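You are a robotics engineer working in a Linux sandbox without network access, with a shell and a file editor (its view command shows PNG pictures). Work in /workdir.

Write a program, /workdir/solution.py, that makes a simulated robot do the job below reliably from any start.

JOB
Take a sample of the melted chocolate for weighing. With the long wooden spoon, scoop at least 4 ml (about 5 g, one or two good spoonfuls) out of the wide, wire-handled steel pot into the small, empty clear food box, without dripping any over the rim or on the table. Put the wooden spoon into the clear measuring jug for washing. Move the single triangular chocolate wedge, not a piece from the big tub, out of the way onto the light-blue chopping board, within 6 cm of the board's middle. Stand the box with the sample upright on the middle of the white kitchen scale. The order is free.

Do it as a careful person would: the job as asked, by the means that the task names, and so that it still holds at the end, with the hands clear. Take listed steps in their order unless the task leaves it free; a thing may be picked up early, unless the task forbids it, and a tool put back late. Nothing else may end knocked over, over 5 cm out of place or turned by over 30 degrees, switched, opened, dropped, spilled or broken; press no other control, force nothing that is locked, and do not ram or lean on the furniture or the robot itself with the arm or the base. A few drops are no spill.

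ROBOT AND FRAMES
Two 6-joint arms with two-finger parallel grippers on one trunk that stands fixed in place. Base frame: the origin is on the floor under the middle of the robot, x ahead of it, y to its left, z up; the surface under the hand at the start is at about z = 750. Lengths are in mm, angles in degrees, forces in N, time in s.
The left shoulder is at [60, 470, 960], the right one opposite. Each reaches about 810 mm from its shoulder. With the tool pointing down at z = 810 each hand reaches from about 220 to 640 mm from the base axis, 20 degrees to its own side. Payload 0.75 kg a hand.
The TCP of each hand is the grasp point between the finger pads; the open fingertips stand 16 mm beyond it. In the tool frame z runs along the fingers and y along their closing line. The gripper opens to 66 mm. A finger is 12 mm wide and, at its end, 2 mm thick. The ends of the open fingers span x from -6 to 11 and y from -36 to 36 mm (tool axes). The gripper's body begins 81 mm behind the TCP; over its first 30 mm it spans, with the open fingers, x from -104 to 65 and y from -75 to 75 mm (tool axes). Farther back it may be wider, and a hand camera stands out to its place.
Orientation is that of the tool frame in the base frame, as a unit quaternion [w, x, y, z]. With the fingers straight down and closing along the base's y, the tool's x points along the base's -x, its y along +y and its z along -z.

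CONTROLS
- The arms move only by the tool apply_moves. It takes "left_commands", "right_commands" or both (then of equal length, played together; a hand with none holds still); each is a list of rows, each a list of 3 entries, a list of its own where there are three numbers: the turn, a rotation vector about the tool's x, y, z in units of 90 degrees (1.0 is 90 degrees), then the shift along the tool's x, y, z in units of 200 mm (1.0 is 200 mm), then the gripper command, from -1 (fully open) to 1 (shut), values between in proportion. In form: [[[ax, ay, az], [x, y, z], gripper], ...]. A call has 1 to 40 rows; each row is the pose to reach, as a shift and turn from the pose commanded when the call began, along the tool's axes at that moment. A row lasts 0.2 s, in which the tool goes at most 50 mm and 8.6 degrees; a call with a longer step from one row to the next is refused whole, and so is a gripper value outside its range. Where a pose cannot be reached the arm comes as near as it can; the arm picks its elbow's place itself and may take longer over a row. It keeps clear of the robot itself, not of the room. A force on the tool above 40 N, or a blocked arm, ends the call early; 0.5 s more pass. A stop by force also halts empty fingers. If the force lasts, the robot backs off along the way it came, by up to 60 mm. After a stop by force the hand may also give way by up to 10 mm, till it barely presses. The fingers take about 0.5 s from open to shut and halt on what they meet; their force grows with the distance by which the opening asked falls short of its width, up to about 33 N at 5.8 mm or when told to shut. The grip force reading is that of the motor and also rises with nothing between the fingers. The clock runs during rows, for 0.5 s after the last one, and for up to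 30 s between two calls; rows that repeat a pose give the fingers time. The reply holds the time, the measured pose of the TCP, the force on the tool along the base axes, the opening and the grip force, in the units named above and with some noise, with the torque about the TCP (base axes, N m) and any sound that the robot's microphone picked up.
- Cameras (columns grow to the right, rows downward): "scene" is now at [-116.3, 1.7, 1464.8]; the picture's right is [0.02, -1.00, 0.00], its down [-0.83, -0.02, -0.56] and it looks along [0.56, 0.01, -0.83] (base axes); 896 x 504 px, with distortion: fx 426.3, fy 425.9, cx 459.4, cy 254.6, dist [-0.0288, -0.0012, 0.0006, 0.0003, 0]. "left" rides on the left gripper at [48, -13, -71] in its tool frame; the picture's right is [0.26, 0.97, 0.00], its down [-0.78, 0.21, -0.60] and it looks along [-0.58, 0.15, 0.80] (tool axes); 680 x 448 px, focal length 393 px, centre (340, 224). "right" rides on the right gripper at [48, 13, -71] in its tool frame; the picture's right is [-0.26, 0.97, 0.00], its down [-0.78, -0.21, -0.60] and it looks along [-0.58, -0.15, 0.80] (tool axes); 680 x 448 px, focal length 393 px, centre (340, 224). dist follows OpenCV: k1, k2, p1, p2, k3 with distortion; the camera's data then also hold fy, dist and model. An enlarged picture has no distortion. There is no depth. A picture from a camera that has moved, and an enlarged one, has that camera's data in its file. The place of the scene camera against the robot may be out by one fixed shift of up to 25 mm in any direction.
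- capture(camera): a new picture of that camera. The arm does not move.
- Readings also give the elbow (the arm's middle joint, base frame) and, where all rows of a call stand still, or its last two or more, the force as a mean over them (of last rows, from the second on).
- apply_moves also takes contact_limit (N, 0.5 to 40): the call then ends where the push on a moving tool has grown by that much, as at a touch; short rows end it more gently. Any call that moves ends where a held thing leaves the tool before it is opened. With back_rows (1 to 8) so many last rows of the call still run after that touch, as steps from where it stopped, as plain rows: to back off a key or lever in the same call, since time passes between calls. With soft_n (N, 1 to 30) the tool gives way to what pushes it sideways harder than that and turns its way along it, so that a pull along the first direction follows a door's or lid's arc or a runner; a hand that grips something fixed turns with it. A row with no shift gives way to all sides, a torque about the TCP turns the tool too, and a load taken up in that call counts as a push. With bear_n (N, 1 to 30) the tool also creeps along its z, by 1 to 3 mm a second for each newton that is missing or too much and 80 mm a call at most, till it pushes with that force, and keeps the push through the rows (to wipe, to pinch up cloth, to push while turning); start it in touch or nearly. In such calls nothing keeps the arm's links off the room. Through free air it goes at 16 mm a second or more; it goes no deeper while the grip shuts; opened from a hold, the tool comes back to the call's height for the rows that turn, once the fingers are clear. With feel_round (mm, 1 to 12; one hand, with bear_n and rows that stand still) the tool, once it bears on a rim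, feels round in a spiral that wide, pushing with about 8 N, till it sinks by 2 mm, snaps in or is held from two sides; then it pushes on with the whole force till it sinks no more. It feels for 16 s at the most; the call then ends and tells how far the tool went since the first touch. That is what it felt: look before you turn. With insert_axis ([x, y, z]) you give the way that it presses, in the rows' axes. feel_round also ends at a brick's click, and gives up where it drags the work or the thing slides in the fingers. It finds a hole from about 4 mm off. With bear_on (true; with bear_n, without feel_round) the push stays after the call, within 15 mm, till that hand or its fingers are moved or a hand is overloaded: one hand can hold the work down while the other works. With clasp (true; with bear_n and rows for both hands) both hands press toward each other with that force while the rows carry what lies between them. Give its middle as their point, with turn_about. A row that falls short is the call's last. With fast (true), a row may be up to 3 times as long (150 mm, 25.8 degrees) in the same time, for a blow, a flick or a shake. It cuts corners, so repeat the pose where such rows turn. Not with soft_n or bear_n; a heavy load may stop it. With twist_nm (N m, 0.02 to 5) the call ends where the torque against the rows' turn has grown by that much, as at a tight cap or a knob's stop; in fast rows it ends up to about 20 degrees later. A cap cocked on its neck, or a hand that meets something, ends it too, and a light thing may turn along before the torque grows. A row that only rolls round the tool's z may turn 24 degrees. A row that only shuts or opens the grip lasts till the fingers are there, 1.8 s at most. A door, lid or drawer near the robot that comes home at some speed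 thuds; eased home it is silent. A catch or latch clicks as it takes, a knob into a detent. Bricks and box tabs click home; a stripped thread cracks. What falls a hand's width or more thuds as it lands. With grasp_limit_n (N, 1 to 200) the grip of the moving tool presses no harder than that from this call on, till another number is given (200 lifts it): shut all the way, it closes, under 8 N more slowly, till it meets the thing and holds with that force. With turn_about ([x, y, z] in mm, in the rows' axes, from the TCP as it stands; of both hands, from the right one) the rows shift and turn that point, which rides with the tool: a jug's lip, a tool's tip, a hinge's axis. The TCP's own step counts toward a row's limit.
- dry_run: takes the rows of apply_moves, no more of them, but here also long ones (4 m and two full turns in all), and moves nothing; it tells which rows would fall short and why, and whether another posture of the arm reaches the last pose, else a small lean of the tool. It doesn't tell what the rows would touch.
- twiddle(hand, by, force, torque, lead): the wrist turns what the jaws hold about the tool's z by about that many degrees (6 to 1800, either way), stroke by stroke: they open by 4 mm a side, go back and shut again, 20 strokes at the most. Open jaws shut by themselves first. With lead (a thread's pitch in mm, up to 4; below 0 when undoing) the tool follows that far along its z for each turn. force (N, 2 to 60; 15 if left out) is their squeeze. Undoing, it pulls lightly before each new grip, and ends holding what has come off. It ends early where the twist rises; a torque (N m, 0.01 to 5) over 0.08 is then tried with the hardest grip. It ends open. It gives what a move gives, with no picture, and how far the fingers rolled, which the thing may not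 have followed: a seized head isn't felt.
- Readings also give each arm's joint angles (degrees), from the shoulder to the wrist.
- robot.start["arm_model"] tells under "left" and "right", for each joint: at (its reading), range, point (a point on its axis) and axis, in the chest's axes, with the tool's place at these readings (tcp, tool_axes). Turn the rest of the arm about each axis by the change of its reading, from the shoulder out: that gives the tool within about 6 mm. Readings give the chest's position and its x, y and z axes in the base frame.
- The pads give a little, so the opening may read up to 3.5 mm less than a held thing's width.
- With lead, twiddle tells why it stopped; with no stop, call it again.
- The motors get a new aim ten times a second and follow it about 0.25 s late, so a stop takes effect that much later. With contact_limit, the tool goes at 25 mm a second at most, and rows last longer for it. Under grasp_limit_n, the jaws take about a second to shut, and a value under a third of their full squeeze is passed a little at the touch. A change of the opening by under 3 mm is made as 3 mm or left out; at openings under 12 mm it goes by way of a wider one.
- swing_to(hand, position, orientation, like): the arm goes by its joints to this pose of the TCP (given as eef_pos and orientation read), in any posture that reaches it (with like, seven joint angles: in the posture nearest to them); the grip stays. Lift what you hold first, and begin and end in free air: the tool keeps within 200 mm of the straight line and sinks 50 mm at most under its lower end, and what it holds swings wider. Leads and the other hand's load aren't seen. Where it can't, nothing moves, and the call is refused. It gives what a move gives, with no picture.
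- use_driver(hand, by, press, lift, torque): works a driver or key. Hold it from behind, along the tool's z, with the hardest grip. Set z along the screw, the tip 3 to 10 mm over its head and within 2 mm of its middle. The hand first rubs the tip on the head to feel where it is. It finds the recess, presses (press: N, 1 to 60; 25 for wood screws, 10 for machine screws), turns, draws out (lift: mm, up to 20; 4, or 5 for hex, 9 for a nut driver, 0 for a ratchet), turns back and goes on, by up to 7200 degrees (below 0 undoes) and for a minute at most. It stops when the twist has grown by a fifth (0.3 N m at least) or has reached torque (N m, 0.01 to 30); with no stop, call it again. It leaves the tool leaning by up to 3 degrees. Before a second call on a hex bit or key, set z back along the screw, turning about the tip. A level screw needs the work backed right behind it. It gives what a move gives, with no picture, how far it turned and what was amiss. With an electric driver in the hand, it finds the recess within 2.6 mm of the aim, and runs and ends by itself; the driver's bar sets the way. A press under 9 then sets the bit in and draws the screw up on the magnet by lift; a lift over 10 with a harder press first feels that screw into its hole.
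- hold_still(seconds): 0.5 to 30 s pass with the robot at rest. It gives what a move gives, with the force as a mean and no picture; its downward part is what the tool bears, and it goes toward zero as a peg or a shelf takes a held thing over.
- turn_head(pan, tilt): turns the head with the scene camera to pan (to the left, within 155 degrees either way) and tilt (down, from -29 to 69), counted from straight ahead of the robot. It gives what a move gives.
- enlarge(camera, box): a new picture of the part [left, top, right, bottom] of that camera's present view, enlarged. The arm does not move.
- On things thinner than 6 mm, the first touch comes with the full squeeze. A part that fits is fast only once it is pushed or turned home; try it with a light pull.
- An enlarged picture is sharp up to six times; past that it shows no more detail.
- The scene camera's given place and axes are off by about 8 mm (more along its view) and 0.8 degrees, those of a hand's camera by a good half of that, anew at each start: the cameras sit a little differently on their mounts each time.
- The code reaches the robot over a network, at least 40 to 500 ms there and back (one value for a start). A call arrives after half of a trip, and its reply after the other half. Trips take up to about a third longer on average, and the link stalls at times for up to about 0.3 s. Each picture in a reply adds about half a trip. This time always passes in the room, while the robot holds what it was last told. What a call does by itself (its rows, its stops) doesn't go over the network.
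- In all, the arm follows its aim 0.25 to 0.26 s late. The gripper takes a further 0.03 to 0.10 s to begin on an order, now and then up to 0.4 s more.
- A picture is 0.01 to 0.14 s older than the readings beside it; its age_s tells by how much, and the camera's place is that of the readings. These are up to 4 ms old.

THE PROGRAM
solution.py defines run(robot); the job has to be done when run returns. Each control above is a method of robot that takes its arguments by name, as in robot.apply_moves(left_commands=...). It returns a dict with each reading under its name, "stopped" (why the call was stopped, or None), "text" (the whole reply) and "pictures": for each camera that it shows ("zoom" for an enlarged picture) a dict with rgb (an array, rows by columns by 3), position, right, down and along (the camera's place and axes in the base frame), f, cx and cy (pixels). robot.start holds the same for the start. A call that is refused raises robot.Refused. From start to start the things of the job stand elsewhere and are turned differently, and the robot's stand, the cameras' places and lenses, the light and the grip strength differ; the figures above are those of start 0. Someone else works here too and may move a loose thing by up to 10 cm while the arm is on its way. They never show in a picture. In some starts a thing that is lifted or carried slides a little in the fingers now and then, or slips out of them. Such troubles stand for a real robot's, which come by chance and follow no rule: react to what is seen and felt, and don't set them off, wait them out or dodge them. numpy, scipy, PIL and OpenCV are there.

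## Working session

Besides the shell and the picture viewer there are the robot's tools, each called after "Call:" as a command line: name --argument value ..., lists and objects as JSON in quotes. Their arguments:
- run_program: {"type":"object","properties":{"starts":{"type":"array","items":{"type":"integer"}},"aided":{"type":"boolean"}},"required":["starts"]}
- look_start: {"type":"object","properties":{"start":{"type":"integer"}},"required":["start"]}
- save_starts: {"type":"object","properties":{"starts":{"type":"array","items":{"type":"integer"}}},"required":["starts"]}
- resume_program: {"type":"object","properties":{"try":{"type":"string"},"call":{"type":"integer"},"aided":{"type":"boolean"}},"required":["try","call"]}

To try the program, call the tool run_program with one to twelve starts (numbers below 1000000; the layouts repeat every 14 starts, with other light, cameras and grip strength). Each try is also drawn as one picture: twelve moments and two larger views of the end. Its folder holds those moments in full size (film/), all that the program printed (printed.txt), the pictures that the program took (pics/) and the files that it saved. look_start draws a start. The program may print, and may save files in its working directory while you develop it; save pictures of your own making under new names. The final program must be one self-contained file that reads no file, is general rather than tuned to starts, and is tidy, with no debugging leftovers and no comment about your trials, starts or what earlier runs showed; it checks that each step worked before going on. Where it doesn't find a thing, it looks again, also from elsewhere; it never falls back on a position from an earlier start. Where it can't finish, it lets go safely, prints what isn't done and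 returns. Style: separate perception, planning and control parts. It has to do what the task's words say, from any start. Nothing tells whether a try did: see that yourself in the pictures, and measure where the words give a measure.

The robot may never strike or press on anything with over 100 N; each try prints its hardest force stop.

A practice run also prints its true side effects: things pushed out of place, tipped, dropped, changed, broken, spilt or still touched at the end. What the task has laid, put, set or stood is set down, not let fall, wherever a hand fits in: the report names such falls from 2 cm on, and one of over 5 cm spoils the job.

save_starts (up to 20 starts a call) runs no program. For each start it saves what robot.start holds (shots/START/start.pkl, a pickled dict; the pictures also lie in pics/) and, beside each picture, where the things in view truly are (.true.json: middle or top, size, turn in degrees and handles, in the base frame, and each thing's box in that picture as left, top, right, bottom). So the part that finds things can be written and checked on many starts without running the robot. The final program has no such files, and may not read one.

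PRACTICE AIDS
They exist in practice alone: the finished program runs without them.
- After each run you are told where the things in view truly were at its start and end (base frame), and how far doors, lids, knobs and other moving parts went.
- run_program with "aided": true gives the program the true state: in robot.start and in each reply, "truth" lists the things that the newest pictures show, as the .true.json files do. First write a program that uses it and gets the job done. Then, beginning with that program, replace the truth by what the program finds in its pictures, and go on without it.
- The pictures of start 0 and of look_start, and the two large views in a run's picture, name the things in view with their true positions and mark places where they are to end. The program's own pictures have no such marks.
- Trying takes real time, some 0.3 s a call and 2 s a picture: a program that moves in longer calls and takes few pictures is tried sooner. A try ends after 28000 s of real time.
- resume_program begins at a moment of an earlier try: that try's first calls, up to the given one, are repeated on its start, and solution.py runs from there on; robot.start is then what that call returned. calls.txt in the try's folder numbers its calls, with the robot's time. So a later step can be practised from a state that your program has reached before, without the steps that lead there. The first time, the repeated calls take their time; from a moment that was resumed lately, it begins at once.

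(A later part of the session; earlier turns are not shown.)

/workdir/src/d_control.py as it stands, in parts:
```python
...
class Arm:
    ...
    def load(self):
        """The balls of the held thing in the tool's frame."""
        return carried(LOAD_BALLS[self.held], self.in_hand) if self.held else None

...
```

```bash
cd /workdir; cut -c1-330 runs/029_start38/say.txt | head -60; echo ======; cut -c1-400 runs/029_start40/say.txt | head -50; grep -h "SPOONFUL\|PUDDLE" runs/029_start{37,41,29,36,47,48}/say.txt | awk '{printf "%s %s; ", $3,$4} /PUDDLE/{print ""}'
```

```text
[1 0s] mount 1.28 [-2.5  1.   4. ]
[3 4s] mount 1.06 [-6.2  1.5  2.8]
[10 10s] find chopping board [595.4 202.1 750. ] -4 ([608.0, 225.0, 754.0], -93.0, 0)
[11 10s] find chocolate wedge [370.5 289.3 768. ] 0 ([381.0, 293.0, 779.0], -90.0, 0)
[14 24s] align left chocolate wedge [0.97, 0.98] tool-read [-15.9  -6.   -4.2] [-1.9 -2.8  0.6]
[16 26s] align left chocolate wedge [1.09, 0.89] tool-read [-10.4 -10.   -0.3] [-1.  -1.   1.3]
[19 29s] align left chocolate wedge [1.02, 0.84] tool-read [ -8.6 -10.4   0.7] [-0.7 -0.5  1.6]
[21 33s] took chocolate wedge w 47.4 q [25. 38. 93.  9. 76. 15.] tool in thing [ 1.4 -7.5 20.6] z [-0.47, 0.03, -0.88] ([381.0, 290.0, 780.0], -90.0, 0)
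[28 46s] set down [584.7 207.5 758. ] was ([599.0, 217.0, 799.0], 14.0, 2)
[30 52s] find chopping board [593.8 202.8 750. ] -4 ([606.0, 226.0, 754.0], -93.0, 0)
[31 52s] find chocolate wedge [581.3 203.9 758. ] 105 ([598.0, 220.0, 769.0], 14.0, 0)
[35 58s] side [0.84, 0.89]
[36 58s] find wooden spoon [ 358.8 -188.9  750. ] 0 ([370.0, -180.0, 758.0], 0.0, 0)
[39 64s] align right wooden spoon [0.88, 1.28] tool-read [-17.5  -4.8  -1.7] [ 1.9  2.5 -1.4]
[43 69s] align right wooden spoon [1.17, 1.25] tool-read [-13.2  -9.6   0.2] [ 2.5  2.4 -2. ]
[45 73s] align right wooden spoon [1.13, 1.24] tool-read [-13.4 -10.9   1. ] [ 2.6  2.3 -2.3]
[47 75s] align right wooden spoon [1.09, 1.19] tool-read [-13.4 -11.4   1.5] [ 2.6  2.2 -2.5]
[51 82s] touch right [ 326.4 -178.   767.7] tool [ 313.8 -189.8  769.6]
[54 86s] touch right [ 327.6 -178.1  767.2] tool [ 315.  -189.9  769.1]
[56 88s] took wooden spoon w 10.6 q [ 53.  25. 121. -31.  24.  78.] tool in thing [-44.   -0.9  17.4] z [0.28, 0.08, -0.96] ([371.0, -181.0, 758.0], 0.0, 1)
[61 96s] look pot 1.15/0.6 1.17/0.8 surprise [ 2.7 -5.   3.2] tip [ 33.3  -5.3 150.4] pitch 8.6 tilt 10 err [-1.7  0.4 -0.2] true tilt 9 hold [-0. -0. -1. -5. -0.  1.]
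[64 99s] look pot 1.02/0.9 1.12/0.9 surprise [1.2 0.8 0.6] tip [32.1  1.8 68.2] pitch 35.7 tilt 36 err [ 2.1 -0.4 -1.9] true tilt 36 hold [-0. -0. -0. -5. -1.  0.]
[68 106s] look pot 1.15/0.7 1.06/0.8 surprise [ 1.4  1.1 21.5] tip [41.5  1.  82.2] pitch -2.9 tilt 3 err [ 0.8  0.4 -0.4] true tilt 6 hold [-0. -0.  0. -3. -7.  0.]
[73 115s] look pot 1.21/0.7 1.16/0.8 surprise [-0.2 -0.3  0.2] tip [40.8 -1.8 86.1] pitch 1.8 tilt 2 err [ 0.7  0.6 -0.2] true tilt 5 hold [ 0. -0. -0. -3. -7.  0.]
[73 115s] SPOONFUL 69
[73 115s] TROUBLE Trouble('no free way to the pot') ['add_spoonful', 'fill_spoon', 'scoop', 'go_over_pot', 'easiest'] {'spoon': ([410.0, -92.0, 843.0], 24.0, 5), 'wedge': ([598.0, 220.0, 769.0], 14.0, 0), 'd box': ([324.0, 119.0, 780.0], 175.0, 0), 'g jug': ([457.0, -293.0, 822.0], -5.0, 0), 'g pot': ([473.0, -38.0, 785.0], -102
[79 118s] look pot 1.22/0.6 1.06/0.8 surprise [0.7 1.6 3.8] tip [ 43.5   0.8 107.6] pitch 1.3 tilt 2 err [ 1.3  0.6 -1. ] true tilt 5 hold [ 0. -0. -0. -6. -7.  1.]
[79 118s] SPOONFUL 60
[79 118s] TROUBLE Trouble('no free way to the pot') ['add_spoonful', 'fill_spoon', 'scoop', 'go_over_pot', 'easiest'] {'spoon': ([411.0, -89.0, 864.0], 24.0, 5), 'wedge': ([598.0, 220.0, 769.0], 14.0, 0), 'd box': ([324.0, 119.0, 780.0], 175.0, 0), 'g jug': ([457.0, -293.0, 822.0], -5.0, 0), 'g pot': ([473.0, -38.0, 785.0], -102
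[84 125s] look pot 1.21/0.6 1.07/0.8 surprise [-0.7 -1.6 -2.1] tip [ 43.1   1.3 110.2] pitch 1.5 tilt 2 err [-0.4  0.2  0. ] true tilt 5 hold [ 0. -0. -0. -4. -7.  1.]
[84 125s] SPOONFUL 80
[84 125s] TROUBLE Trouble('no free way to the pot') ['add_spoonful', 'fill_spoon', 'scoop', 'go_over_pot', 'easiest'] {'spoon': ([412.0, -88.0, 866.0], 24.0, 5), 'wedge': ([598.0, 220.0, 769.0], 14.0, 0), 'd box': ([324.0, 119.0, 780.0], 175.0, 0), 'g jug': ([457.0, -293.0, 822.0], -5.0, 0), 'g pot': ([473.0, -38.0, 785.0], -102
[89 132s] look pot 1.26/0.6 1.06/0.8 surprise [-0.3 -0.2 -0.9] tip [ 43.1   1.8 112.4] pitch 1.4 tilt 1 err [-0.7  0.8  0. ] true tilt 5 hold [ 0. -0. -0. -4. -6.  1.]
[89 132s] SPOONFUL 79
[89 132s] TROUBLE Trouble('no free way to the pot') ['add_spoonful', 'fill_spoon', 'scoop', 'go_over_pot', 'easiest'] {'spoon': ([412.0, -88.0, 868.0], 24.0, 5), 'wedge': ([598.0, 220.0, 769.0], 14.0, 0), 'd box': ([324.0, 119.0, 780.0], 175.0, 0), 'g jug': ([457.0, -293.0, 822.0], -5.0, 0), 'g pot': ([473.0, -38.0, 785.0], -102
[94 139s] look pot 1.26/0.6 1.03/0.8 surprise [-0.5 -0.3  0. ] tip [ 43.4   2.5 114.5] pitch 1.2 tilt 3 err [-0.6  0.3  0.6] true tilt 5 hold [ 0. -0. -0. -6. -7.  1.]
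[94 139s] SPOONFUL 82
[94 139s] TROUBLE Trouble('no free way to the pot') ['add_spoonful', 'fill_spoon', 'scoop', 'go_over_pot', 'easiest'] {'spoon': ([412.0, -87.0, 869.0], 24.0, 5), 'wedge': ([598.0, 220.0, 769.0], 14.0, 0), 'd box': ([324.0, 119.0, 780.0], 175.0, 0), 'g jug': ([457.0, -293.0, 822.0], -5.0, 0), 'g pot': ([473.0, -38.0, 785.0], -102
[99 146s] look pot 1.24/0.6 1.05/0.8 surprise [0.7 0.7 0.1] tip [ 44.3   2.8 116.1] pitch 1.0 tilt 3 err [ 0.1  0.9 -0.3] true tilt 5 hold [ 0. -0. -0. -6. -7.  1.]
[99 146s] SPOONFUL 71
[99 146s] TROUBLE Trouble('no free way to the pot') ['add_spoonful', 'fill_spoon', 'scoop', 'go_over_pot', 'easiest'] {'spoon': ([412.0, -87.0, 871.0], 24.0, 5), 'wedge': ([598.0, 220.0, 769.0], 14.0, 0), 'd box': ([324.0, 119.0, 780.0], 175.0, 0), 'g jug': ([457.0, -293.0, 822.0], -5.0, 0), 'g pot': ([473.0, -38.0, 785.0], -102
[104 154s] look pot 1.24/0.6 1.06/0.8 surprise [-0.1 -1.2 -1.6] tip [ 43.8   2.5 116.3] pitch 1.2 tilt 2 err [-0.3  0.6 -0.6] true tilt 5 hold [ 0. -0. -0. -5. -6.  1.]
[104 154s] SPOONFUL 100
[104 154s] TROUBLE Trouble('no free way to the pot') ['add_spoonful', 'fill_spoon', 'scoop', 'go_over_pot', 'easiest'] {'spoon': ([412.0, -87.0, 872.0], 24.0, 5), 'wedge': ([598.0, 220.0, 769.0], 14.0, 0), 'd box': ([324.0, 119.0, 780.0], 175.0, 0), 'g jug': ([457.0, -293.0, 822.0], -5.0, 0), 'g pot': ([473.0, -38.0, 785.0], -10
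[109 162s] look pot 1.24/0.6 1.06/0.8 surprise [ 0.4 -0.2 -0.2] tip [ 44.2   2.6 117.2] pitch 1.2 tilt 1 err [-0.   1.   0.3] true tilt 5 hold [ 0. -0. -0. -4. -6.  1.]
[109 162s] SPOONFUL 119
[109 162s] TROUBLE Trouble('no free way to the pot') ['add_spoonful', 'fill_spoon', 'scoop', 'go_over_pot', 'easiest'] {'spoon': ([412.0, -87.0, 872.0], 24.0, 5), 'wedge': ([598.0, 220.0, 769.0], 14.0, 0), 'd box': ([324.0, 119.0, 780.0], 175.0, 0), 'g jug': ([457.0, -293.0, 822.0], -5.0, 0), 'g pot': ([473.0, -38.0, 785.0], -10
[114 171s] look pot 1.25/0.6 1.06/0.8 surprise [ 0.   0.2 -0.2] tip [ 44.2   2.7 118.1] pitch 1.1 tilt 1 err [-0.  1.  0.] true tilt 5 hold [ 0. -0. -0. -4. -6.  1.]
[114 171s] SPOONFUL 124
[114 171s] TROUBLE Trouble('no free way to the pot') ['add_spoonful', 'fill_spoon', 'scoop', 'go_over_pot', 'easiest'] {'spoon': ([412.0, -87.0, 873.0], 24.0, 5), 'wedge': ([598.0, 220.0, 769.0], 14.0, 0), 'd box': ([324.0, 119.0, 780.0], 175.0, 0), 'g jug': ([457.0, -293.0, 822.0], -5.0, 0), 'g pot': ([473.0, -38.0, 785.0], -10
[119 179s] look pot 1.24/0.6 1.06/0.8 surprise [-0.3 -0.2 -0.4] tip [ 44.4   2.6 118.6] pitch 1.2 tilt 1 err [ 0.1  0.1 -0.4] true tilt 5 hold [ 0. -0. -0. -4. -6.  1.]
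[119 179s] SPOONFUL 119
[119 179s] TROUBLE Trouble('no free way to the pot') ['add_spoonful', 'fill_spoon', 'scoop', 'go_over_pot', 'easiest'] {'spoon': ([412.0, -86.0, 874.0], 24.0, 5), 'wedge': ([598.0, 220.0, 769.0], 14.0, 0), 'd box': ([324.0, 119.0, 780.0], 175.0, 0), 'g jug': ([457.0, -293.0, 822.0], -5.0, 0), 'g pot': ([473.0, -38.0, 785.0], -10
[125 195s] look pot 1.17/0.9 1.11/0.8 surprise [-1.2  0.7 -2.3] tip [ 29.6  -8.8 111. ] pitch 0.5 tilt 0 err [-0.6  1.3  0.2] true tilt 5 hold [-2. -0. -0. -4. -7.  1.]
[131 216s] look box 1.13/0.9 1.14/0.8 surprise [-0.8  0.1  0.6] tip [  48.2 -257.4   99.1] pitch 0.7 tilt 1 err [-0.5  0.7 -0.1] true tilt 5 hold [-2. -0. -0. -4. -7.  1.]
[135 224s] look jug 1.06/0.9 0.99/0.9 surprise [-6.3 -1.7 -2.5] tip [ 37.8   7.5 174.1] pitch 8.4 tilt 8 err [-5.4  4.   0.8] true tilt 10 hold [-4.  0.  0. -4. -7.  1.]
[138 229s] look jug 1.23/0.6 1.26/0.6 surprise [-0.7  0.   1.8] tip [  8.2   4.6 164. ] pitch 65.6 tilt 66 err [-4.9  3.2 -2. ] true tilt 66 hold [-3.  0.  1. -4. -7.  1.]
[144 246s] LEANING 1.39
[146 251s] find chopping board [593.7 202.9 750. ] -4 ([606.0, 226.0, 754.0], -93.0, 0)
[147 251s] find chocolate wedge [581.3 203.9 758. ] 104 ([598.0, 220.0, 769.0], 14.0, 0)
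======
[1 0s] mount 1.23 [ 0.8 -3.3  2.1]
[3 4s] mount 1.15 [-4.5 -0.   7.9]
[10 12s] find chopping board [613.1 233.4 750. ] -4 
[11 12s] find chocolate wedge [385.7 319.2 768. ] 0 ([381.0, 293.0, 779.0], -90.0, 0)
[14 26s] align left chocolate wedge [0.9, 1.04] tool-read [ 8.2 23.4  2.3] [ 4.4  0.5 -1.1]
[16 29s] align left chocolate wedge [1.05, 0.95] tool-read [ 8.1 24.1  2. ] [ 4.   0.7 -1.9]
[18 31s] align left chocolate wedge [1.06, 0.9] tool-read [ 8.3 24.6  2.1] [ 3.8  0.8 -2.2]
[20 36s] took chocolate wedge w 47.9 q [23. 36. 97. 14. 72. 14.] tool in thing [ 1.4 -7.5 18.8] z [-0.47, 0.03, -0.88] ([381.0, 293.0, 779.0], -90.0, 0)
[30 52s] set down [602.1 238.1 758. ] was ([597.0, 217.0, 802.0], 14.0, 1)
[32 58s] find chopping board [613.2 233.5 750. ] -4 ([608.0, 225.0, 754.0], -93.0, 0)
[33 58s] find chocolate wedge [603.3 235.6 758. ] 105 ([603.0, 220.0, 769.0], 14.0, 0)
[37 65s] side [0.83, 0.96]
[38 65s] find wooden spoon [ 283.4 -111.9  750. ] -95 ([275.0, -132.0, 758.0], -95.0, 0)
[41 74s] align right wooden spoon [1.09, 1.34] tool-read [11.3  6.   1.8] [0.5 3.1 0.2]
[45 81s] align right wooden spoon [1.25, 1.26] tool-read [10.6  8.   2.9] [ 0.6  3.2 -0.7]
[48 87s] TROUBLE Trouble('the wooden spoon is not under the hand') ['add_spoonful', 'take_spoon', 'take', 'approach', 'align'] {'spoon': ([229.0, -70.0, 758.0], -98.0, 0), 'wedge': ([603.0, 220.0, 769.0], 14.0, 0), 'd box': ([365.0, 130.0, 780.0], 17.0, 0), 'g jug': ([420.0, -241.0, 822.0], -89.0, 0), 'g pot': ([479.0, -50.0, 784.0], 90.0, 0)}
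[53 96s] find wooden spoon [237.9 -50.5 750. ] -98 ([229.0, -70.0, 758.0], -98.0, 0)
[54 107s] TROUBLE Trouble('no free way to move the hand') ['add_spoonful', 'take_spoon', 'take', 'approach', 'travel', 'free_way', 'easiest'] {'spoon': ([229.0, -70.0, 758.0], -98.0, 0), 'wedge': ([603.0, 220.0, 769.0], 14.0, 0), 'd box': ([365.0, 130.0, 780.0], 17.0, 0), 'g jug': ([420.0, -241.0, 822.0], -89.0, 0), 'g pot': ([479.0, -50.0, 784.0], 90.0, 0)}
[57 107s] find wooden spoon [237.9 -50.3 750. ] -98 ([229.0, -70.0, 758.0], -98.0, 0)
[57 107s] TROUBLE Trouble('no free way to move the hand') ['add_spoonful', 'take_spoon', 'take', 'approach', 'travel', 'free_way', 'easiest'] {'spoon': ([229.0, -70.0, 758.0], -98.0, 0), 'wedge': ([603.0, 220.0, 769.0], 14.0, 0), 'd box': ([365.0, 130.0, 780.0], 17.0, 0), 'g jug': ([420.0, -241.0, 822.0], -89.0, 0), 'g pot': ([479.0, -50.0, 784.0], 90.0, 0)}
[60 107s] find wooden spoon [237.9 -50.5 750. ] -98 ([229.0, -70.0, 758.0], -98.0, 0)
[60 107s] TROUBLE Trouble('no free way to move the hand') ['add_spoonful', 'take_spoon', 'take', 'approach', 'travel', 'free_way', 'easiest'] {'spoon': ([229.0, -70.0, 758.0], -98.0, 0), 'wedge': ([603.0, 220.0, 769.0], 14.0, 0), 'd box': ([365.0, 130.0, 780.0], 17.0, 0), 'g jug': ([420.0, -241.0, 822.0], -89.0, 0), 'g pot': ([479.0, -50.0, 784.0], 90.0, 0)}
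[63 107s] find wooden spoon [237.9 -50.4 750. ] -98 ([229.0, -70.0, 758.0], -98.0, 0)
[63 107s] TROUBLE Trouble('no free way to move the hand') ['add_spoonful', 'take_spoon', 'take', 'approach', 'travel', 'free_way', 'easiest'] {'spoon': ([229.0, -70.0, 758.0], -98.0, 0), 'wedge': ([603.0, 220.0, 769.0], 14.0, 0), 'd box': ([365.0, 130.0, 780.0], 17.0, 0), 'g jug': ([420.0, -241.0, 822.0], -89.0, 0), 'g pot': ([479.0, -50.0, 784.0], 90.0, 0)}
[66 107s] find wooden spoon [237.9 -50.4 750. ] -98 ([229.0, -70.0, 758.0], -98.0, 0)
[66 107s] TROUBLE Trouble('no free way to move the hand') ['add_spoonful', 'take_spoon', 'take', 'approach', 'travel', 'free_way', 'easiest'] {'spoon': ([229.0, -70.0, 758.0], -98.0, 0), 'wedge': ([603.0, 220.0, 769.0], 14.0, 0), 'd box': ([365.0, 130.0, 780.0], 17.0, 0), 'g jug': ([420.0, -241.0, 822.0], -89.0, 0), 'g pot': ([479.0, -50.0, 784.0], 90.0, 0)}
[69 107s] find wooden spoon [237.9 -50.2 750. ] -98 ([229.0, -70.0, 758.0], -98.0, 0)
[69 107s] TROUBLE Trouble('no free way to move the hand') ['add_spoonful', 'take_spoon', 'take', 'approach', 'travel', 'free_way', 'easiest'] {'spoon': ([229.0, -70.0, 758.0], -98.0, 0), 'wedge': ([603.0, 220.0, 769.0], 14.0, 0), 'd box': ([365.0, 130.0, 780.0], 17.0, 0), 'g jug': ([420.0, -241.0, 822.0], -89.0, 0), 'g pot': ([479.0, -50.0, 784.0], 90.0, 0)}
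[72 107s] find wooden spoon [237.9 -50.1 750. ] -98 ([229.0, -70.0, 758.0], -98.0, 0)
[72 107s] TROUBLE Trouble('no free way to move the hand') ['add_spoonful', 'take_spoon', 'take', 'approach', 'travel', 'free_way', 'easiest'] {'spoon': ([229.0, -70.0, 758.0], -98.0, 0), 'wedge': ([603.0, 220.0, 769.0], 14.0, 0), 'd box': ([365.0, 130.0, 780.0], 17.0, 0), 'g jug': ([420.0, -241.0, 822.0], -89.0, 0), 'g pot': ([479.0, -50.0, 784.0], 90.0, 0)}
[75 107s] find wooden spoon [237.8 -50.5 750. ] -98 ([229.0, -70.0, 758.0], -98.0, 0)
[75 107s] TROUBLE Trouble('no free way to move the hand') ['add_spoonful', 'take_spoon', 'take', 'approach', 'travel', 'free_way', 'easiest'] {'spoon': ([229.0, -70.0, 758.0], -98.0, 0), 'wedge': ([603.0, 220.0, 769.0], 14.0, 0), 'd box': ([365.0, 130.0, 780.0], 17.0, 0), 'g jug': ([420.0, -241.0, 822.0], -89.0, 0), 'g pot': ([479.0, -50.0, 784.0], 90.0, 0)}
[78 107s] find wooden spoon [237.9 -50.6 750. ] -98 ([229.0, -70.0, 758.0], -98.0, 0)
[78 107s] TROUBLE Trouble('no free way to move the hand') ['add_spoonful', 'take_spoon', 'take', 'approach', 'travel', 'free_way', 'easiest'] {'spoon': ([229.0, -70.0, 758.0], -98.0, 0), 'wedge': ([603.0, 220.0, 769.0], 14.0, 0), 'd box': ([365.0, 130.0, 780.0], 17.0, 0), 'g jug': ([420.0, -241.0, 822.0], -89.0, 0), 'g pot': ([479.0, -50.0, 784.0], 90.0, 0)}
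[81 107s] find wooden spoon [237.9 -50.3 750. ] -98 ([229.0, -70.0, 758.0], -98.0, 0)
[81 107s] TROUBLE Trouble('no free way to move the hand') ['spoon_to_jug', 'take_spoon', 'take', 'approach', 'travel', 'free_way', 'easiest'] {'spoon': ([229.0, -70.0, 758.0], -98.0, 0), 'wedge': ([603.0, 220.0, 769.0], 14.0, 0), 'd box': ([365.0, 130.0, 780.0], 17.0, 0), 'g jug': ([420.0, -241.0, 822.0], -89.0, 0), 'g pot': ([479.0, -50.0, 784.0], 90.0, 0)}
[84 107s] find wooden spoon [237.9 -50.4 750. ] -98 ([229.0, -70.0, 758.0], -98.0, 0)
[84 107s] TROUBLE Trouble('no free way to move the hand') ['spoon_to_jug', 'take_spoon', 'take', 'approach', 'travel', 'free_way', 'easiest'] {'spoon': ([229.0, -70.0, 758.0], -98.0, 0), 'wedge': ([603.0, 220.0, 769.0], 14.0, 0), 'd box': ([365.0, 130.0, 780.0], 17.0, 0), 'g jug': ([420.0, -241.0, 822.0], -89.0, 0), 'g pot': ([479.0, -50.0, 784.0], 90.0, 0)}
[87 107s] find wooden spoon [237.9 -50.5 750. ] -98 ([229.0, -70.0, 758.0], -98.0, 0)
[87 107s] TROUBLE Trouble('no free way to move the hand') ['spoon_to_jug', 'take_spoon', 'take', 'approach', 'travel', 'free_way', 'easiest'] {'spoon': ([229.0, -70.0, 758.0], -98.0, 0), 'wedge': ([603.0, 220.0, 769.0], 14.0, 0), 'd box': ([365.0, 130.0, 780.0], 17.0, 0), 'g jug': ([420.0, -241.0, 822.0], -89.0, 0), 'g pot': ([479.0, -50.0, 784.0], 90.0, 0)}
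[90 107s] find wooden spoon [237.9 -50.4 750. ] -98 ([229.0, -70.0, 758.0], -98.0, 0)
[90 107s] TROUBLE Trouble('no free way to move the hand') ['spoon_to_jug', 'take_spoon', 'take', 'approach', 'travel', 'free_way', 'easiest'] {'spoon': ([229.0, -70.0, 758.0], -98.0, 0), 'wedge': ([603.0, 220.0, 769.0], 14.0, 0), 'd box': ([365.0, 130.0, 780.0], 17.0, 0), 'g jug': ([420.0, -241.0, 822.0], -89.0, 0), 'g pot': ([479.0, -50.0, 784.0], 90.0, 0)}
[93 107s] find wooden spoon [237.9 -50.3 750. ] -98 ([229.0, -70.0, 758.0], -98.0, 0)
[93 107s] TROUBLE Trouble('no free way to move the hand') ['spoon_to_jug', 'take_spoon', 'take', 'approach', 'travel', 'free_way', 'easiest'] {'spoon': ([229.0, -70.0, 758.0], -98.0, 0), 'wedge': ([603.0, 220.0, 769.0], 14.0, 0), 'd box': ([365.0, 130.0, 780.0], 17.0, 0), 'g jug': ([420.0, -241.0, 822.0], -89.0, 0), 'g pot': ([479.0, -50.0, 784.0], 90.0, 0)}
[96 107s] find wooden spoon [237.9 -50.3 750. ] -98 ([229.0, -70.0, 758.0], -98.0, 0)
[96 107s] TROUBLE Trouble('no free way to move the hand') ['spoon_to_jug', 'take_spoon', 'take', 'approach', 'travel', 'free_way', 'easiest'] {'spoon': ([229.0, -70.0, 758.0], -98.0, 0), 'wedge': ([603.0, 220.0, 769.0], 14.0, 0), 'd box': ([365.0, 130.0, 780.0], 17.0, 0), 'g jug': ([420.0, -241.0, 822.0], -89.0, 0), 'g pot': ([479.0, -50.0, 784.0], 90.0, 0)}
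[99 107s] find wooden spoon [237.8 -50.7 750. ] -98 ([229.0, -70.0, 758.0], -98.0, 0)
[99 107s] TROUBLE Trouble('no free way to move the hand') ['spoon_to_jug', 'take_spoon', 'take', 'approach', 'travel', 'free_way', 'easiest'] {'spoon': ([229.0, -70.0, 758.0], -98.0, 0), 'wedge': ([603.0, 220.0, 769.0], 14.0, 0), 'd box': ([365.0, 130.0, 780.0], 17.0, 0), 'g jug': ([420.0, -241.0, 822.0], -89.0, 0), 'g pot': ([479.0, -50.0, 784.0], 90.0, 0)}
[103 258s] find chopping board [613.1 233.3 750. ] -4 ([608.0, 225.0, 754.0], -93.0, 0)
[104 258s] find chocolate wedge [603.2 235.7 758. ] 105 ([603.0, 220.0, 769.0], 14.0, 0)
SPOONFUL 1826; PUDDLE 2381.0; 
SPOONFUL 2137; PUDDLE 2256.0; 
SPOONFUL 2094; PUDDLE 1922.0; 
SPOONFUL 3; SPOONFUL 1906; PUDDLE 2229.0; 
SPOONFUL 1950; PUDDLE 2130.0; 
SPOONFUL 1930; PUDDLE 1546.5; 
```

View /workdir/runs/029_start40/film.png

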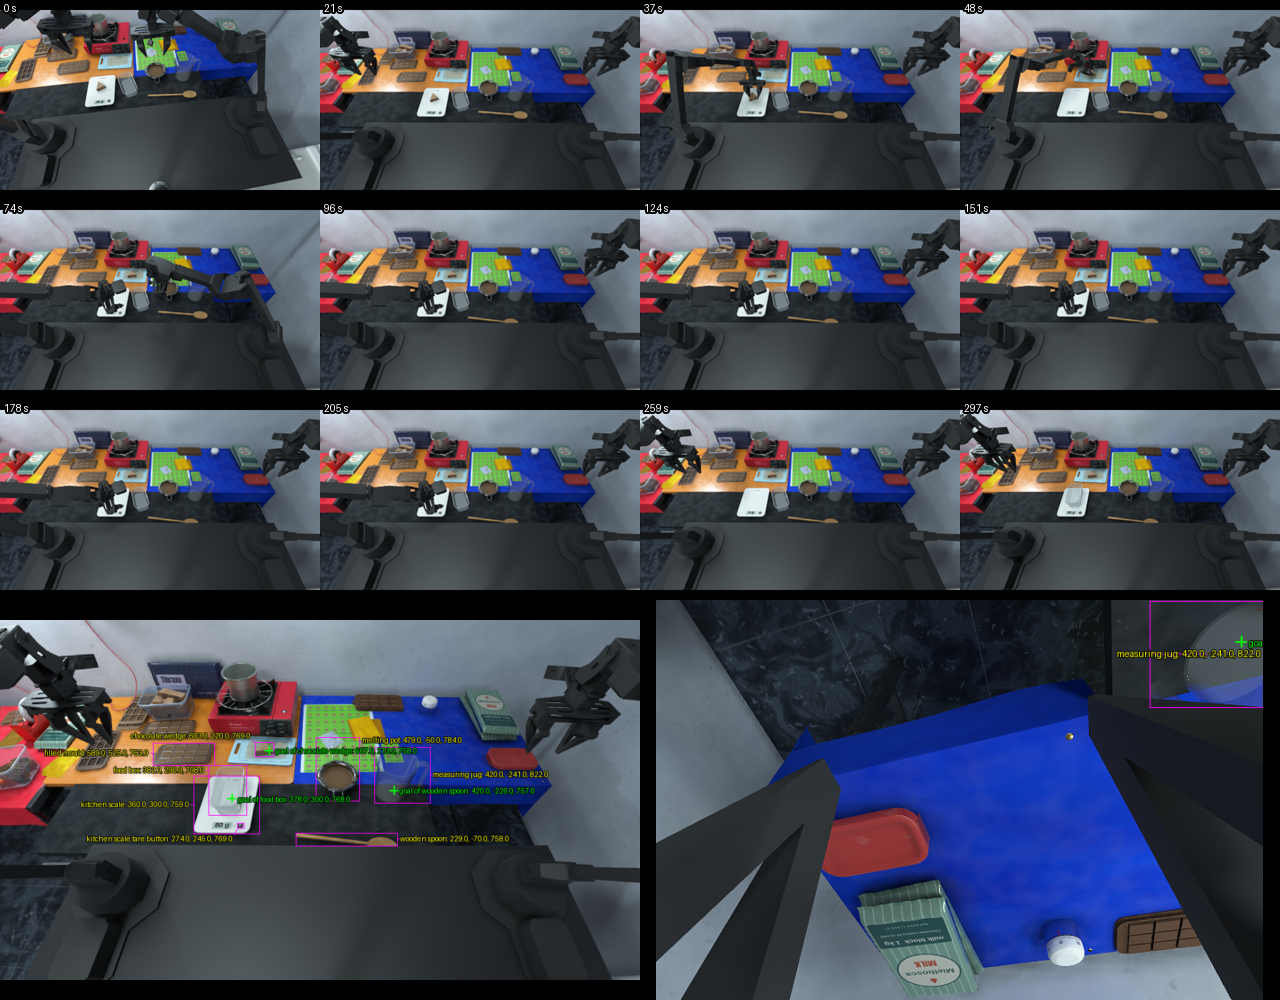

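```bash
cd /workdir; sed -n 52,76p runs/029_start38/log.txt | cut -c1-260; cat dev/simplan.py; cat dev/replay.py | head -60; ls runs/029_start38 runs/029_start38/film
```

```text
123 195.3 apply_moves right rows 9 {} p [399.8, -167.0, 872.3] F [2.8, 2.6, 4.5] w 10.7 30.0  | 
126 202.8 apply_moves right rows 30 {} p [405.8, -139.1, 918.0] F [-3.4, -10.2, 2.3] w 10.6 30.3  | 
127 203.6 apply_moves right rows 1 {} p [404.4, -135.9, 921.0] F [0.1, -3.8, 4.1] w 10.6 30.5  | 
128 209.2 apply_moves right rows 25 {} p [404.1, -135.9, 920.5] F [-0.3, -2.4, 2.8] w 10.6 29.9  | 
129 215.6 apply_moves right rows 29 {} p [404.4, -168.6, 861.0] F [14.6, 12.5, -3.7] w 10.6 30.4  | 
133 223.8 apply_moves right rows 30 {} p [489.3, -439.0, 964.5] F [-19.1, -1.6, -5.5] w 10.6 29.9  | 
136 229.4 apply_moves right rows 21 {} p [465.5, -341.3, 1108.9] F [-12.2, -11.7, -5.2] w 10.6 30.0  | 
139 234.6 apply_moves right rows 19 {} p [466.0, -319.6, 956.1] F [3.7, 2.2, 5.3] w 10.6 29.3  | 
140 236.2 apply_moves right rows 4 {} p [465.8, -319.5, 954.9] F [1.6, 1.9, 4.8] w 35.6 0.2  | 
141 238.0 apply_moves right rows 6 {} p [447.1, -273.5, 986.4] F [-12.1, -15.0, -1.8] w 35.6 0.1  | 
142 239.6 apply_moves right rows 5 {} p [444.7, -274.6, 1048.2] F [-0.8, -1.3, -8.8] w 35.6 0.1  | 
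143 245.6 apply_moves right rows 27 {} p [297.7, -491.4, 1084.0] F [12.1, 0.5, 8.7] w 35.6 0.0  | 
145 251.0 apply_moves left rows 22 {} p [295.8, 488.6, 1080.1] F [2.4, -0.4, -8.0] w 66.0 0.2  | 
150 259.7 apply_moves left rows 30 {} p [381.9, 239.4, 944.8] F [-11.0, 8.3, -1.0] w 66.0 0.1  | 
151 262.1 apply_moves left rows 9 {} p [347.2, 157.9, 888.2] F [-9.8, 12.4, 0.1] w 66.0 0.1  | 
154 264.6 apply_moves left rows 5 {} p [329.3, 157.8, 849.2] F [0.6, -2.7, 6.3] w 66.0 0.0  | 
156 266.9 apply_moves left rows 4 {} p [327.7, 158.1, 847.5] F [1.9, -2.8, 5.7] w 40.0 0.0  | 
157 268.1 apply_moves left rows 3 {} p [324.8, 156.8, 825.6] F [1.7, -1.8, 5.6] w 40.0 0.0  | 
158 268.9 apply_moves left rows 1 {} p [324.6, 155.9, 825.1] F [-8.5, 10.3, 1.2] w 40.0 0.1  | 
159 269.7 apply_moves left rows 1 {} p [325.9, 156.5, 825.2] F [5.3, -6.2, -2.6] w 40.0 0.1  | 
161 272.2 apply_moves left rows 6 {} p [322.9, 158.3, 794.5] F [1.0, -2.9, 5.5] w 40.0 0.0  | 
162 273.8 apply_moves left rows 4 {} p [323.3, 158.1, 794.3] F [2.2, -1.9, 9.3] w 5.7 30.2  | 
163 275.4 apply_moves left rows 5 {} p [323.2, 158.4, 828.4] F [-1.2, 1.2, -10.3] w 2.8 29.9  | 
164 278.1 apply_moves left rows 10 {} p [375.7, 340.8, 835.9] F [12.7, -6.3, -6.4] w 2.8 29.6  | 
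166 279.2 apply_moves left rows 2 {} p [375.6, 340.9, 826.1] F [1.9, 0.7, 5.8] w 2.8 29.3  | 
"""kinematic dry run of the planning on all layouts with a perfect robot and perfect sight"""
import sys,time,glob,pickle
exec(open('/workdir/solution.py').read().split('# ==== dev')[0]); np.set_printoptions(precision=1,suppress=True,linewidth=200)
ns={}; exec(open('/workdir/dev/ps.py').read().split("def true_pose")[1].split('def draw')[0].join(['def true_pose','']),globals())
import json
def quat(R): x,y,z,w=Rotation.from_matrix(R).as_quat(); return [w,x,y,z]
class Bot:
    class Refused(Exception): pass
    def __init__(s):
        s.p={'left':Pose(np.array([261.7,125.7,1081.4]),FINGERS_DOWN),'right':Pose(np.array([276.,-88.9,1081]),FINGERS_DOWN)}; s.w={'left':66,'right':66}; s.start=s.rep(); s.t=0; s.hold=10; s.trace=[]
    def rep(s):
        r={'stopped':None,'text':''}
        for k in s.p: r[k+'_eef_pos']=s.p[k].at; r[k+'_orientation']=quat(s.p[k].axes); r[k+'_gripper_width']=s.w[k]
        return r
    def apply_moves(s,**kw):
        for k in s.p:
            if k+'_commands' in kw:
                rows=kw[k+'_commands']; s.t+=0.2*len(rows)+0.7; p0=s.p[k]
                for r in rows: s.p[k]=p0@Pose(np.array(r[1])*200,from_rotvec(np.array(r[0])*90)); s.trace.append((k,s.p[k]))
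                s.w[k]=max((1-rows[-1][2])*33,s.hold)
        return s.rep()
    def swing_to(s,**k): return s.rep()
JOINT_LAG[:]=0
def truth(start):
    for f in (f'/workdir/shots/{start}/pics/000_scene.true.json',): return json.load(open(f))['things']
def dry(start,edit=None,quiet=False):
    T=truth(start); b=Bot(); j=Job(b); sc=j.scene; P,S=j.porter,j.sampler; sc.things.update({sh:true_pose(T,sh) for sh in(SCALE,BOARD,BOX,POT,JUG,SPOON,WEDGE)})
    if edit: edit(sc.things)
    sc.find=lambda t:sc.things[t]; sc.check_still=lambda *a,**k:None; sc.align=lambda *a:None; S.look_at_spoon=lambda *a,**k:None; sc.eyes.set_up_side=lambda *a:None
    sc.eyes.area=lambda *a:None; sc.eyes.from_hand_among=lambda *a:(None,None); globals()['puddle_area']=lambda *a:0; globals()['spoonful_area']=lambda *a:2000
    Arm.touch_down=lambda s,f:s.follow([sc.things[SPOON]@G[0].tool]); Arm.ease_off=lambda s:None; Arm.observe=lambda *a:None; G=[None]; out=[]
    def wrap_take(h):
        tk=h.take
        def take(th,g):
            G[0]=g; b.hold={WEDGE:48,SPOON:11,BOX:3}[th]; tk(th,g); z=g.tool.axes[:,2]; out.append(f"{th.name[-5:]}[{g.tool.at[0]:.0f},{g.tool.at[1]:.0f} z{z[0]:.2f},{z[1]:.2f}]")
        h.take=take
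    wrap_take(P); wrap_take(S); sc.park(sc.left); sc.park(sc.right); t0=time.time()
    def looks(): list(sc.outlooks(SPOON))
    def away():
        n=len(b.trace); sc.park(sc.right); jug=sc.things[JUG]; a=attitude(S.lean_bearing); L=Linkage('right'); tools=stack([p for _,p in b.trace[n:]])
        balls=np.concatenate([L.balls(L.joints(tools)),carried(finger_balls(36),tools)],1).reshape(-1,4); gaps=[]
        for d in range(-60,61,20):
            a=attitude(S.lean_bearing+d)
            for u in (-45,-24):
                tip=jug.at+a@[u,0,6]; ax=unit(jug.at+a@[53,0,144]-tip); pts=tip+np.arange(150,300,10)[:,None]*ax
                gaps.append((np.linalg.norm(balls[:,None,:3]-pts,axis=2)-balls[:,3:]-6).min())
        out.append(f'gap {min(gaps):.0f}')
    ok=True
    for f in (looks,P.move_wedge,lambda:sc.park(sc.left),S.add_spoonful,S.add_spoonful,S.spoon_to_jug,away,lambda:sc.park(sc.left),P.weigh_box,lambda:sc.park(sc.left)):
        n=len(b.trace)
        try: f()
        except Trouble as e: out.append(f'FAIL {f.__name__} {e}'); ok=False; break
        if len(b.trace)>n and f.__name__!='<lambda>':
            k=b.trace[-1][0]; q=Linkage(k).joints(stack([p for kk,p in b.trace[n:] if kk==k])); out.append(f'{f.__name__[:6]}:{q[:,4].min():.0f}-{q[:,4].max():.0f}')
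    if not quiet: print(start,f'{b.t:.0f}s cpu {time.time()-t0:.0f}s',*out)
    return ok,out
if __name__=='__main__':
    for s in range(14): dry(s)
"""usage: replay.py rundir [hooks]; runs the built solution against the recorded replies"""
import sys,pickle,glob,os,numpy as np
from PIL import Image
class Diverged(BaseException): pass
class Replay:
    class Refused(Exception): pass
    def __init__(s,d):
        s.start,s.calls=pickle.load(open(d+'/calls.pkl','rb')); s.files=[f for f in sorted(glob.glob(d+'/pics/*.png')) if not os.path.basename(f).startswith('000')]
        s.k=0; fi=0
        for k,kw,r in s.calls:
            for c,p in r['pictures'].items(): p['file']=s.files[fi]; fi+=1
    def __getattr__(s,name):
        def g(**kw):
            # pictures keep the sequence in step; extra or missing moves are skipped over
            pic=name in('capture','enlarge')
            while s.k<len(s.calls) and pic and s.calls[s.k][0] not in('capture','enlarge'): s.k+=1
            if s.k>=len(s.calls): raise Diverged('end')
            k,kw0,r=s.calls[s.k]
            if pic:
                if k!=name or kw0['camera']!=kw['camera']: raise Diverged(f'{s.k} {k} {kw0} vs {name} {kw}')
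                s.k+=1; return dict(r,pictures={c:dict(p,rgb=np.array(Image.open(p['file']).convert('RGB'))) for c,p in r['pictures'].items()})
            if k in('capture','enlarge'): return next(r for k,_,r in s.calls[s.k::-1] if 'left_eef_pos' in r)
            s.k+=1; return r
        return g
if __name__=='__main__':
    d=os.path.abspath(sys.argv[1]); src=open('/workdir/solution.py').read()+''.join(open(f'/workdir/dev/{h}.py').read() for h in sys.argv[2:])
    os.makedirs('/tmp/rp',exist_ok=True); os.chdir('/tmp/rp'); os.system('rm -f *'); g={'__name__':'x'}
    import types; m=types.ModuleType('x'); sys.modules['x']=m; exec(compile(src,'solution.py','exec'),m.__dict__)
    try: m.run(Replay(d))
    except Diverged as e: print('diverged',e)
    print(open('say.txt').read())
runs/029_start38:
calls.pkl
calls.txt
film
film.png
log.txt
pics
printed.txt
say.txt
solution.py

runs/029_start38/film:
00_0s.png
01_19s.png
02_40s.png
03_64s.png
04_80s.png
05_99s.png
06_123s.png
07_144s.png
08_171s.png
09_224s.png
10_265s.png
11_296s.png
```

```bash
cd /workdir; awk '$1>=56 && $1<=74' runs/029_start38/log.txt | cut -c1-260; ls runs/029_start38/pics | grep png | sed -n 20,36p; cat dev/mont.py
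```

```text
56 88.5 apply_moves right rows 4 {} p [328.2, -179.3, 767.0] F [-1.2, -2.2, 0.2] w 10.6 29.6  | 
57 91.9 apply_moves right rows 14 {} p [329.2, -184.2, 931.9] F [-0.3, -1.1, -10.8] w 10.6 29.6  | 
58 92.7 swing_to right rows 0 {} p [328.4, -183.6, 932.2] F [-5.9, -6.0, -4.8] w 10.6 29.8  | 
59 95.5 apply_moves right rows 10 {} p [374.0, -116.9, 937.9] F [-11.7, -13.3, -4.3] w 10.6 29.9  | 
62 99.2 apply_moves right rows 11 {} p [403.8, -95.6, 937.9] F [-22.9, -22.8, -6.0] w 10.6 29.8  | 
65 102.9 apply_moves right rows 11 {} p [402.6, -94.4, 878.6] F [4.3, 4.8, 4.7] w 11.1 30.1  | 
66 106.5 apply_moves right rows 15 {} p [371.9, -104.9, 832.3] F [12.0, 15.3, -5.7] w 10.9 30.1  | 
69 109.3 apply_moves right rows 2 {} p [373.0, -109.2, 839.2] F [-11.0, -14.0, 0.2] w 10.7 30.3  | 
70 113.9 apply_moves right rows 20 {} p [373.7, -108.6, 839.7] F [-8.4, -9.7, 1.6] w 10.7 30.2  | 
71 115.1 apply_moves right rows 3 {} p [374.6, -110.0, 851.6] F [0.9, 0.2, -9.2] w 10.7 29.7  | 
74 116.8 apply_moves right rows 2 {} p [374.8, -109.6, 852.7] F [2.5, 2.2, -8.3] w 10.7 30.0  | 
042_left.png
043_zoom.png
044_zoom.png
047_zoom.png
048_right.png
052_zoom.png
053_right.png
055_right.png
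058_right.png
074_zoom.png
075_zoom.png
078_zoom.png
079_zoom.png
083_zoom.png
084_zoom.png
089_zoom.png
090_zoom.png
import sys
from PIL import Image
# usage: mont.py out cols cellw files...
out=sys.argv[1]; cols=int(sys.argv[2]); w=int(sys.argv[3]); fs=sys.argv[4:]
ims=[Image.open(f).convert('RGB') for f in fs]
ims=[i.resize((w,int(i.height*w/i.width))) if i.width>=i.height else i.resize((int(i.width*w/i.height),w)) for i in ims]
from PIL import ImageDraw
rows=[ims[i:i+cols] for i in range(0,len(ims),cols)]
H=sum(max(i.height for i in r) for r in rows); W=max(sum(i.width for i in r) for r in rows)
m=Image.new('RGB',(W,H)); y=0;k=0
d=ImageDraw.Draw(m)
for r in rows:
    x=0
    for i in r:
        m.paste(i,(x,y)); d.text((x+3,y+3),fs[k].split('/')[-1],fill=(255,255,0)); x+=i.width;k+=1
    y+=max(i.height for i in r)
m.save(out)
```

```bash
cd /workdir; python3 dev/mont.py /tmp/m.png 3 520 runs/029_start38/pics/0{78,79,83,84}_zoom.png runs/029_start38/film/05_99s.png; python3 - <<'EOF'
import pickle,numpy as np
st,calls=pickle.load(open('/workdir/runs/029_start38/calls.pkl','rb'))
for i in range(60,70):
    k,kw,r=calls[i]
    t={x['name']:x for x in r.get('truth',[]) or []}
    print(i+1,k,r.get('right_eef_pos'),r.get('right_joint angles'),t.get('wooden spoon',{}).get('centre'),t.get('wooden spoon',{}).get('tilt'))
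EOF
```

```text
61 enlarge None None [409.0, -98.0, 925.0] 9
62 apply_moves [403.8, -95.6, 937.9] [46.1, 54.8, 0.0, 27.3, 4.0, 118.0, 25.2] [428.0, -82.0, 910.0] 36
63 enlarge None None [428.0, -82.0, 909.0] 36
64 enlarge None None [427.0, -82.0, 909.0] 36
65 apply_moves [402.6, -94.4, 878.6] [46.5, 54.5, 0.0, 39.5, 3.0, 106.6, 25.3] [426.0, -81.0, 848.0] 37
66 apply_moves [371.9, -104.9, 832.3] [52.9, 28.7, 0.0, 95.2, -11.2, 46.7, 34.9] [409.0, -88.0, 827.0] 6
67 enlarge None None [409.0, -88.0, 827.0] 6
68 enlarge None None [409.0, -88.0, 827.0] 6
69 apply_moves [373.0, -109.2, 839.2] [51.4, 29.6, 0.0, 91.4, -7.0, 53.4, 29.9] [409.0, -91.0, 831.0] 5
70 apply_moves [373.7, -108.6, 839.7] [51.4, 29.7, 0.0, 91.1, -6.9, 53.6, 29.9] [410.0, -90.0, 831.0] 5
```

View /tmp/m.png

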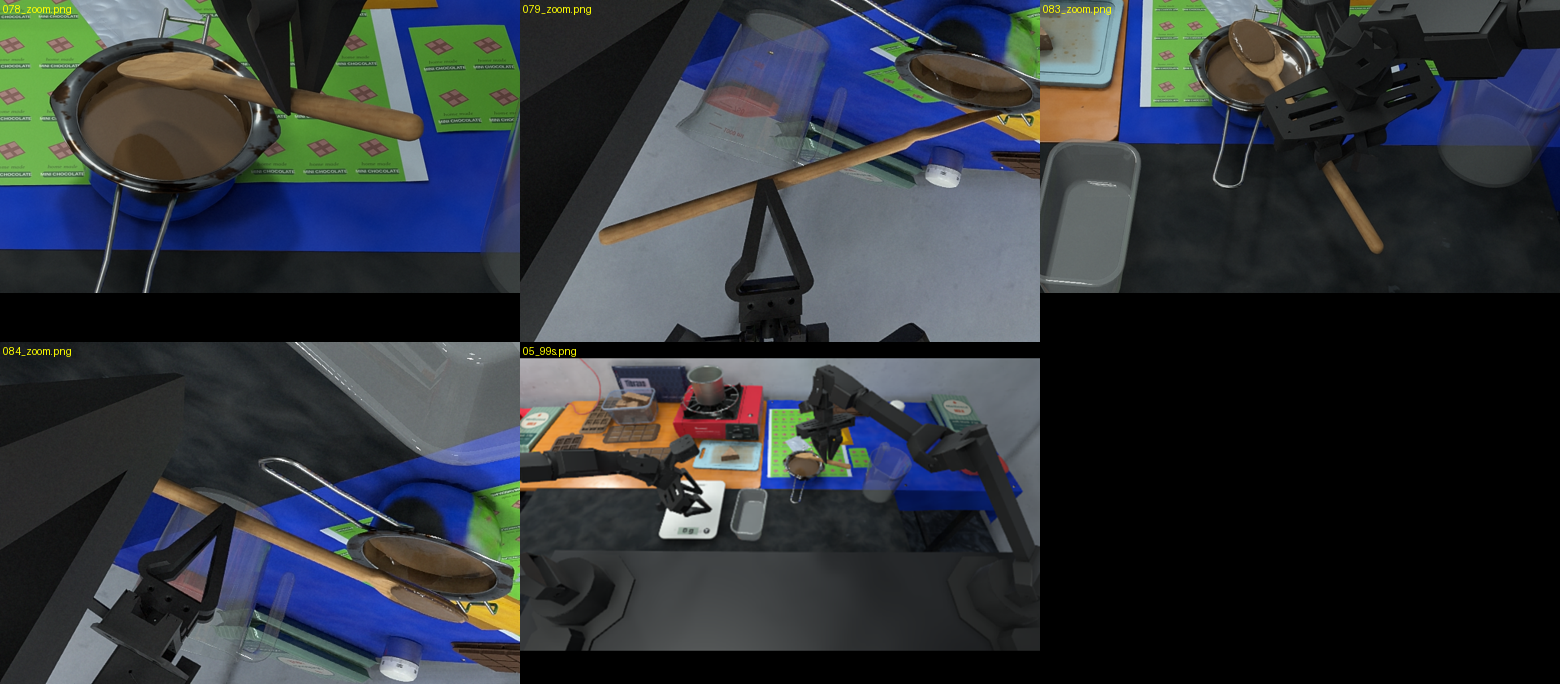

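```bash
cd /workdir; ls runs/029_start38/pics | grep png | sed -n 34,44p | tr '\n' ' '; python3 dev/mont.py /tmp/m.png 2 780 runs/029_start38/pics/0{83,89}_zoom.png; cat dev/showbowl2.py
```

```text
084_zoom.png 089_zoom.png 090_zoom.png 093_zoom.png 094_zoom.png 095_zoom.png 097_zoom.png 099_zoom.png 100_zoom.png 101_zoom.png 103_zoom.png exec(open('/workdir/dev/tlook.py').read().split("if __name__")[0])
ims=[]
for name,k,g in (('028_start29',3,5),('027_start34',3,7),('028_start28',3,8),('028_start32',3,8),('028_start35',3,8),('028_start30',3,9),('028_start31',3,9),('028_start39',3,9),('027_start33',3,9),('028_start36',22,8)):
    r=looks(name)[k]; v=mkview(r['views'][0]); sp=Pose(*r['after'])
    y,x=np.mgrid[-30:30:.3,50:158:.3]; px=v.project(sp.place(np.dstack([x,y,np.full(x.shape,8.)]))); im=sample(v.rgb,px)
    rd=im[...,0]-im[...,2]; bowl=np.hypot((x-107)/42.4,y/24)<.9; wood=max(np.median(rd[(x<75)&(x>55)&(abs(y)<4)]),np.percentile(rd[bowl],90))
    a=np.clip(im*1.2,0,255).astype(np.uint8); cv2.putText(a,f'{name[-2:]} {g}g {spoonful_area(v,sp)}',(4,16),0,.55,(255,255,0),2)
    b=cv2.applyColorMap(np.clip(rd/wood*255,0,255).astype(np.uint8),cv2.COLORMAP_JET)[...,::-1]; ims.append(np.vstack([a,b]))
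    print(name,g,[int((bowl&(rd<t*wood)).sum()*.09) for t in (.5,.55,.6,.65,.7)],np.round(np.median(rd[np.hypot(x-115,y)<10])/wood,2),[spoonful_area(mkview(q['views'][0]),Pose(*q['after'])) for q in looks(name)[k-1:k+2]])
Image.fromarray(np.vstack([np.hstack(ims[i:i+5]) for i in range(0,len(ims),5)])).save('/tmp/m.png')
```

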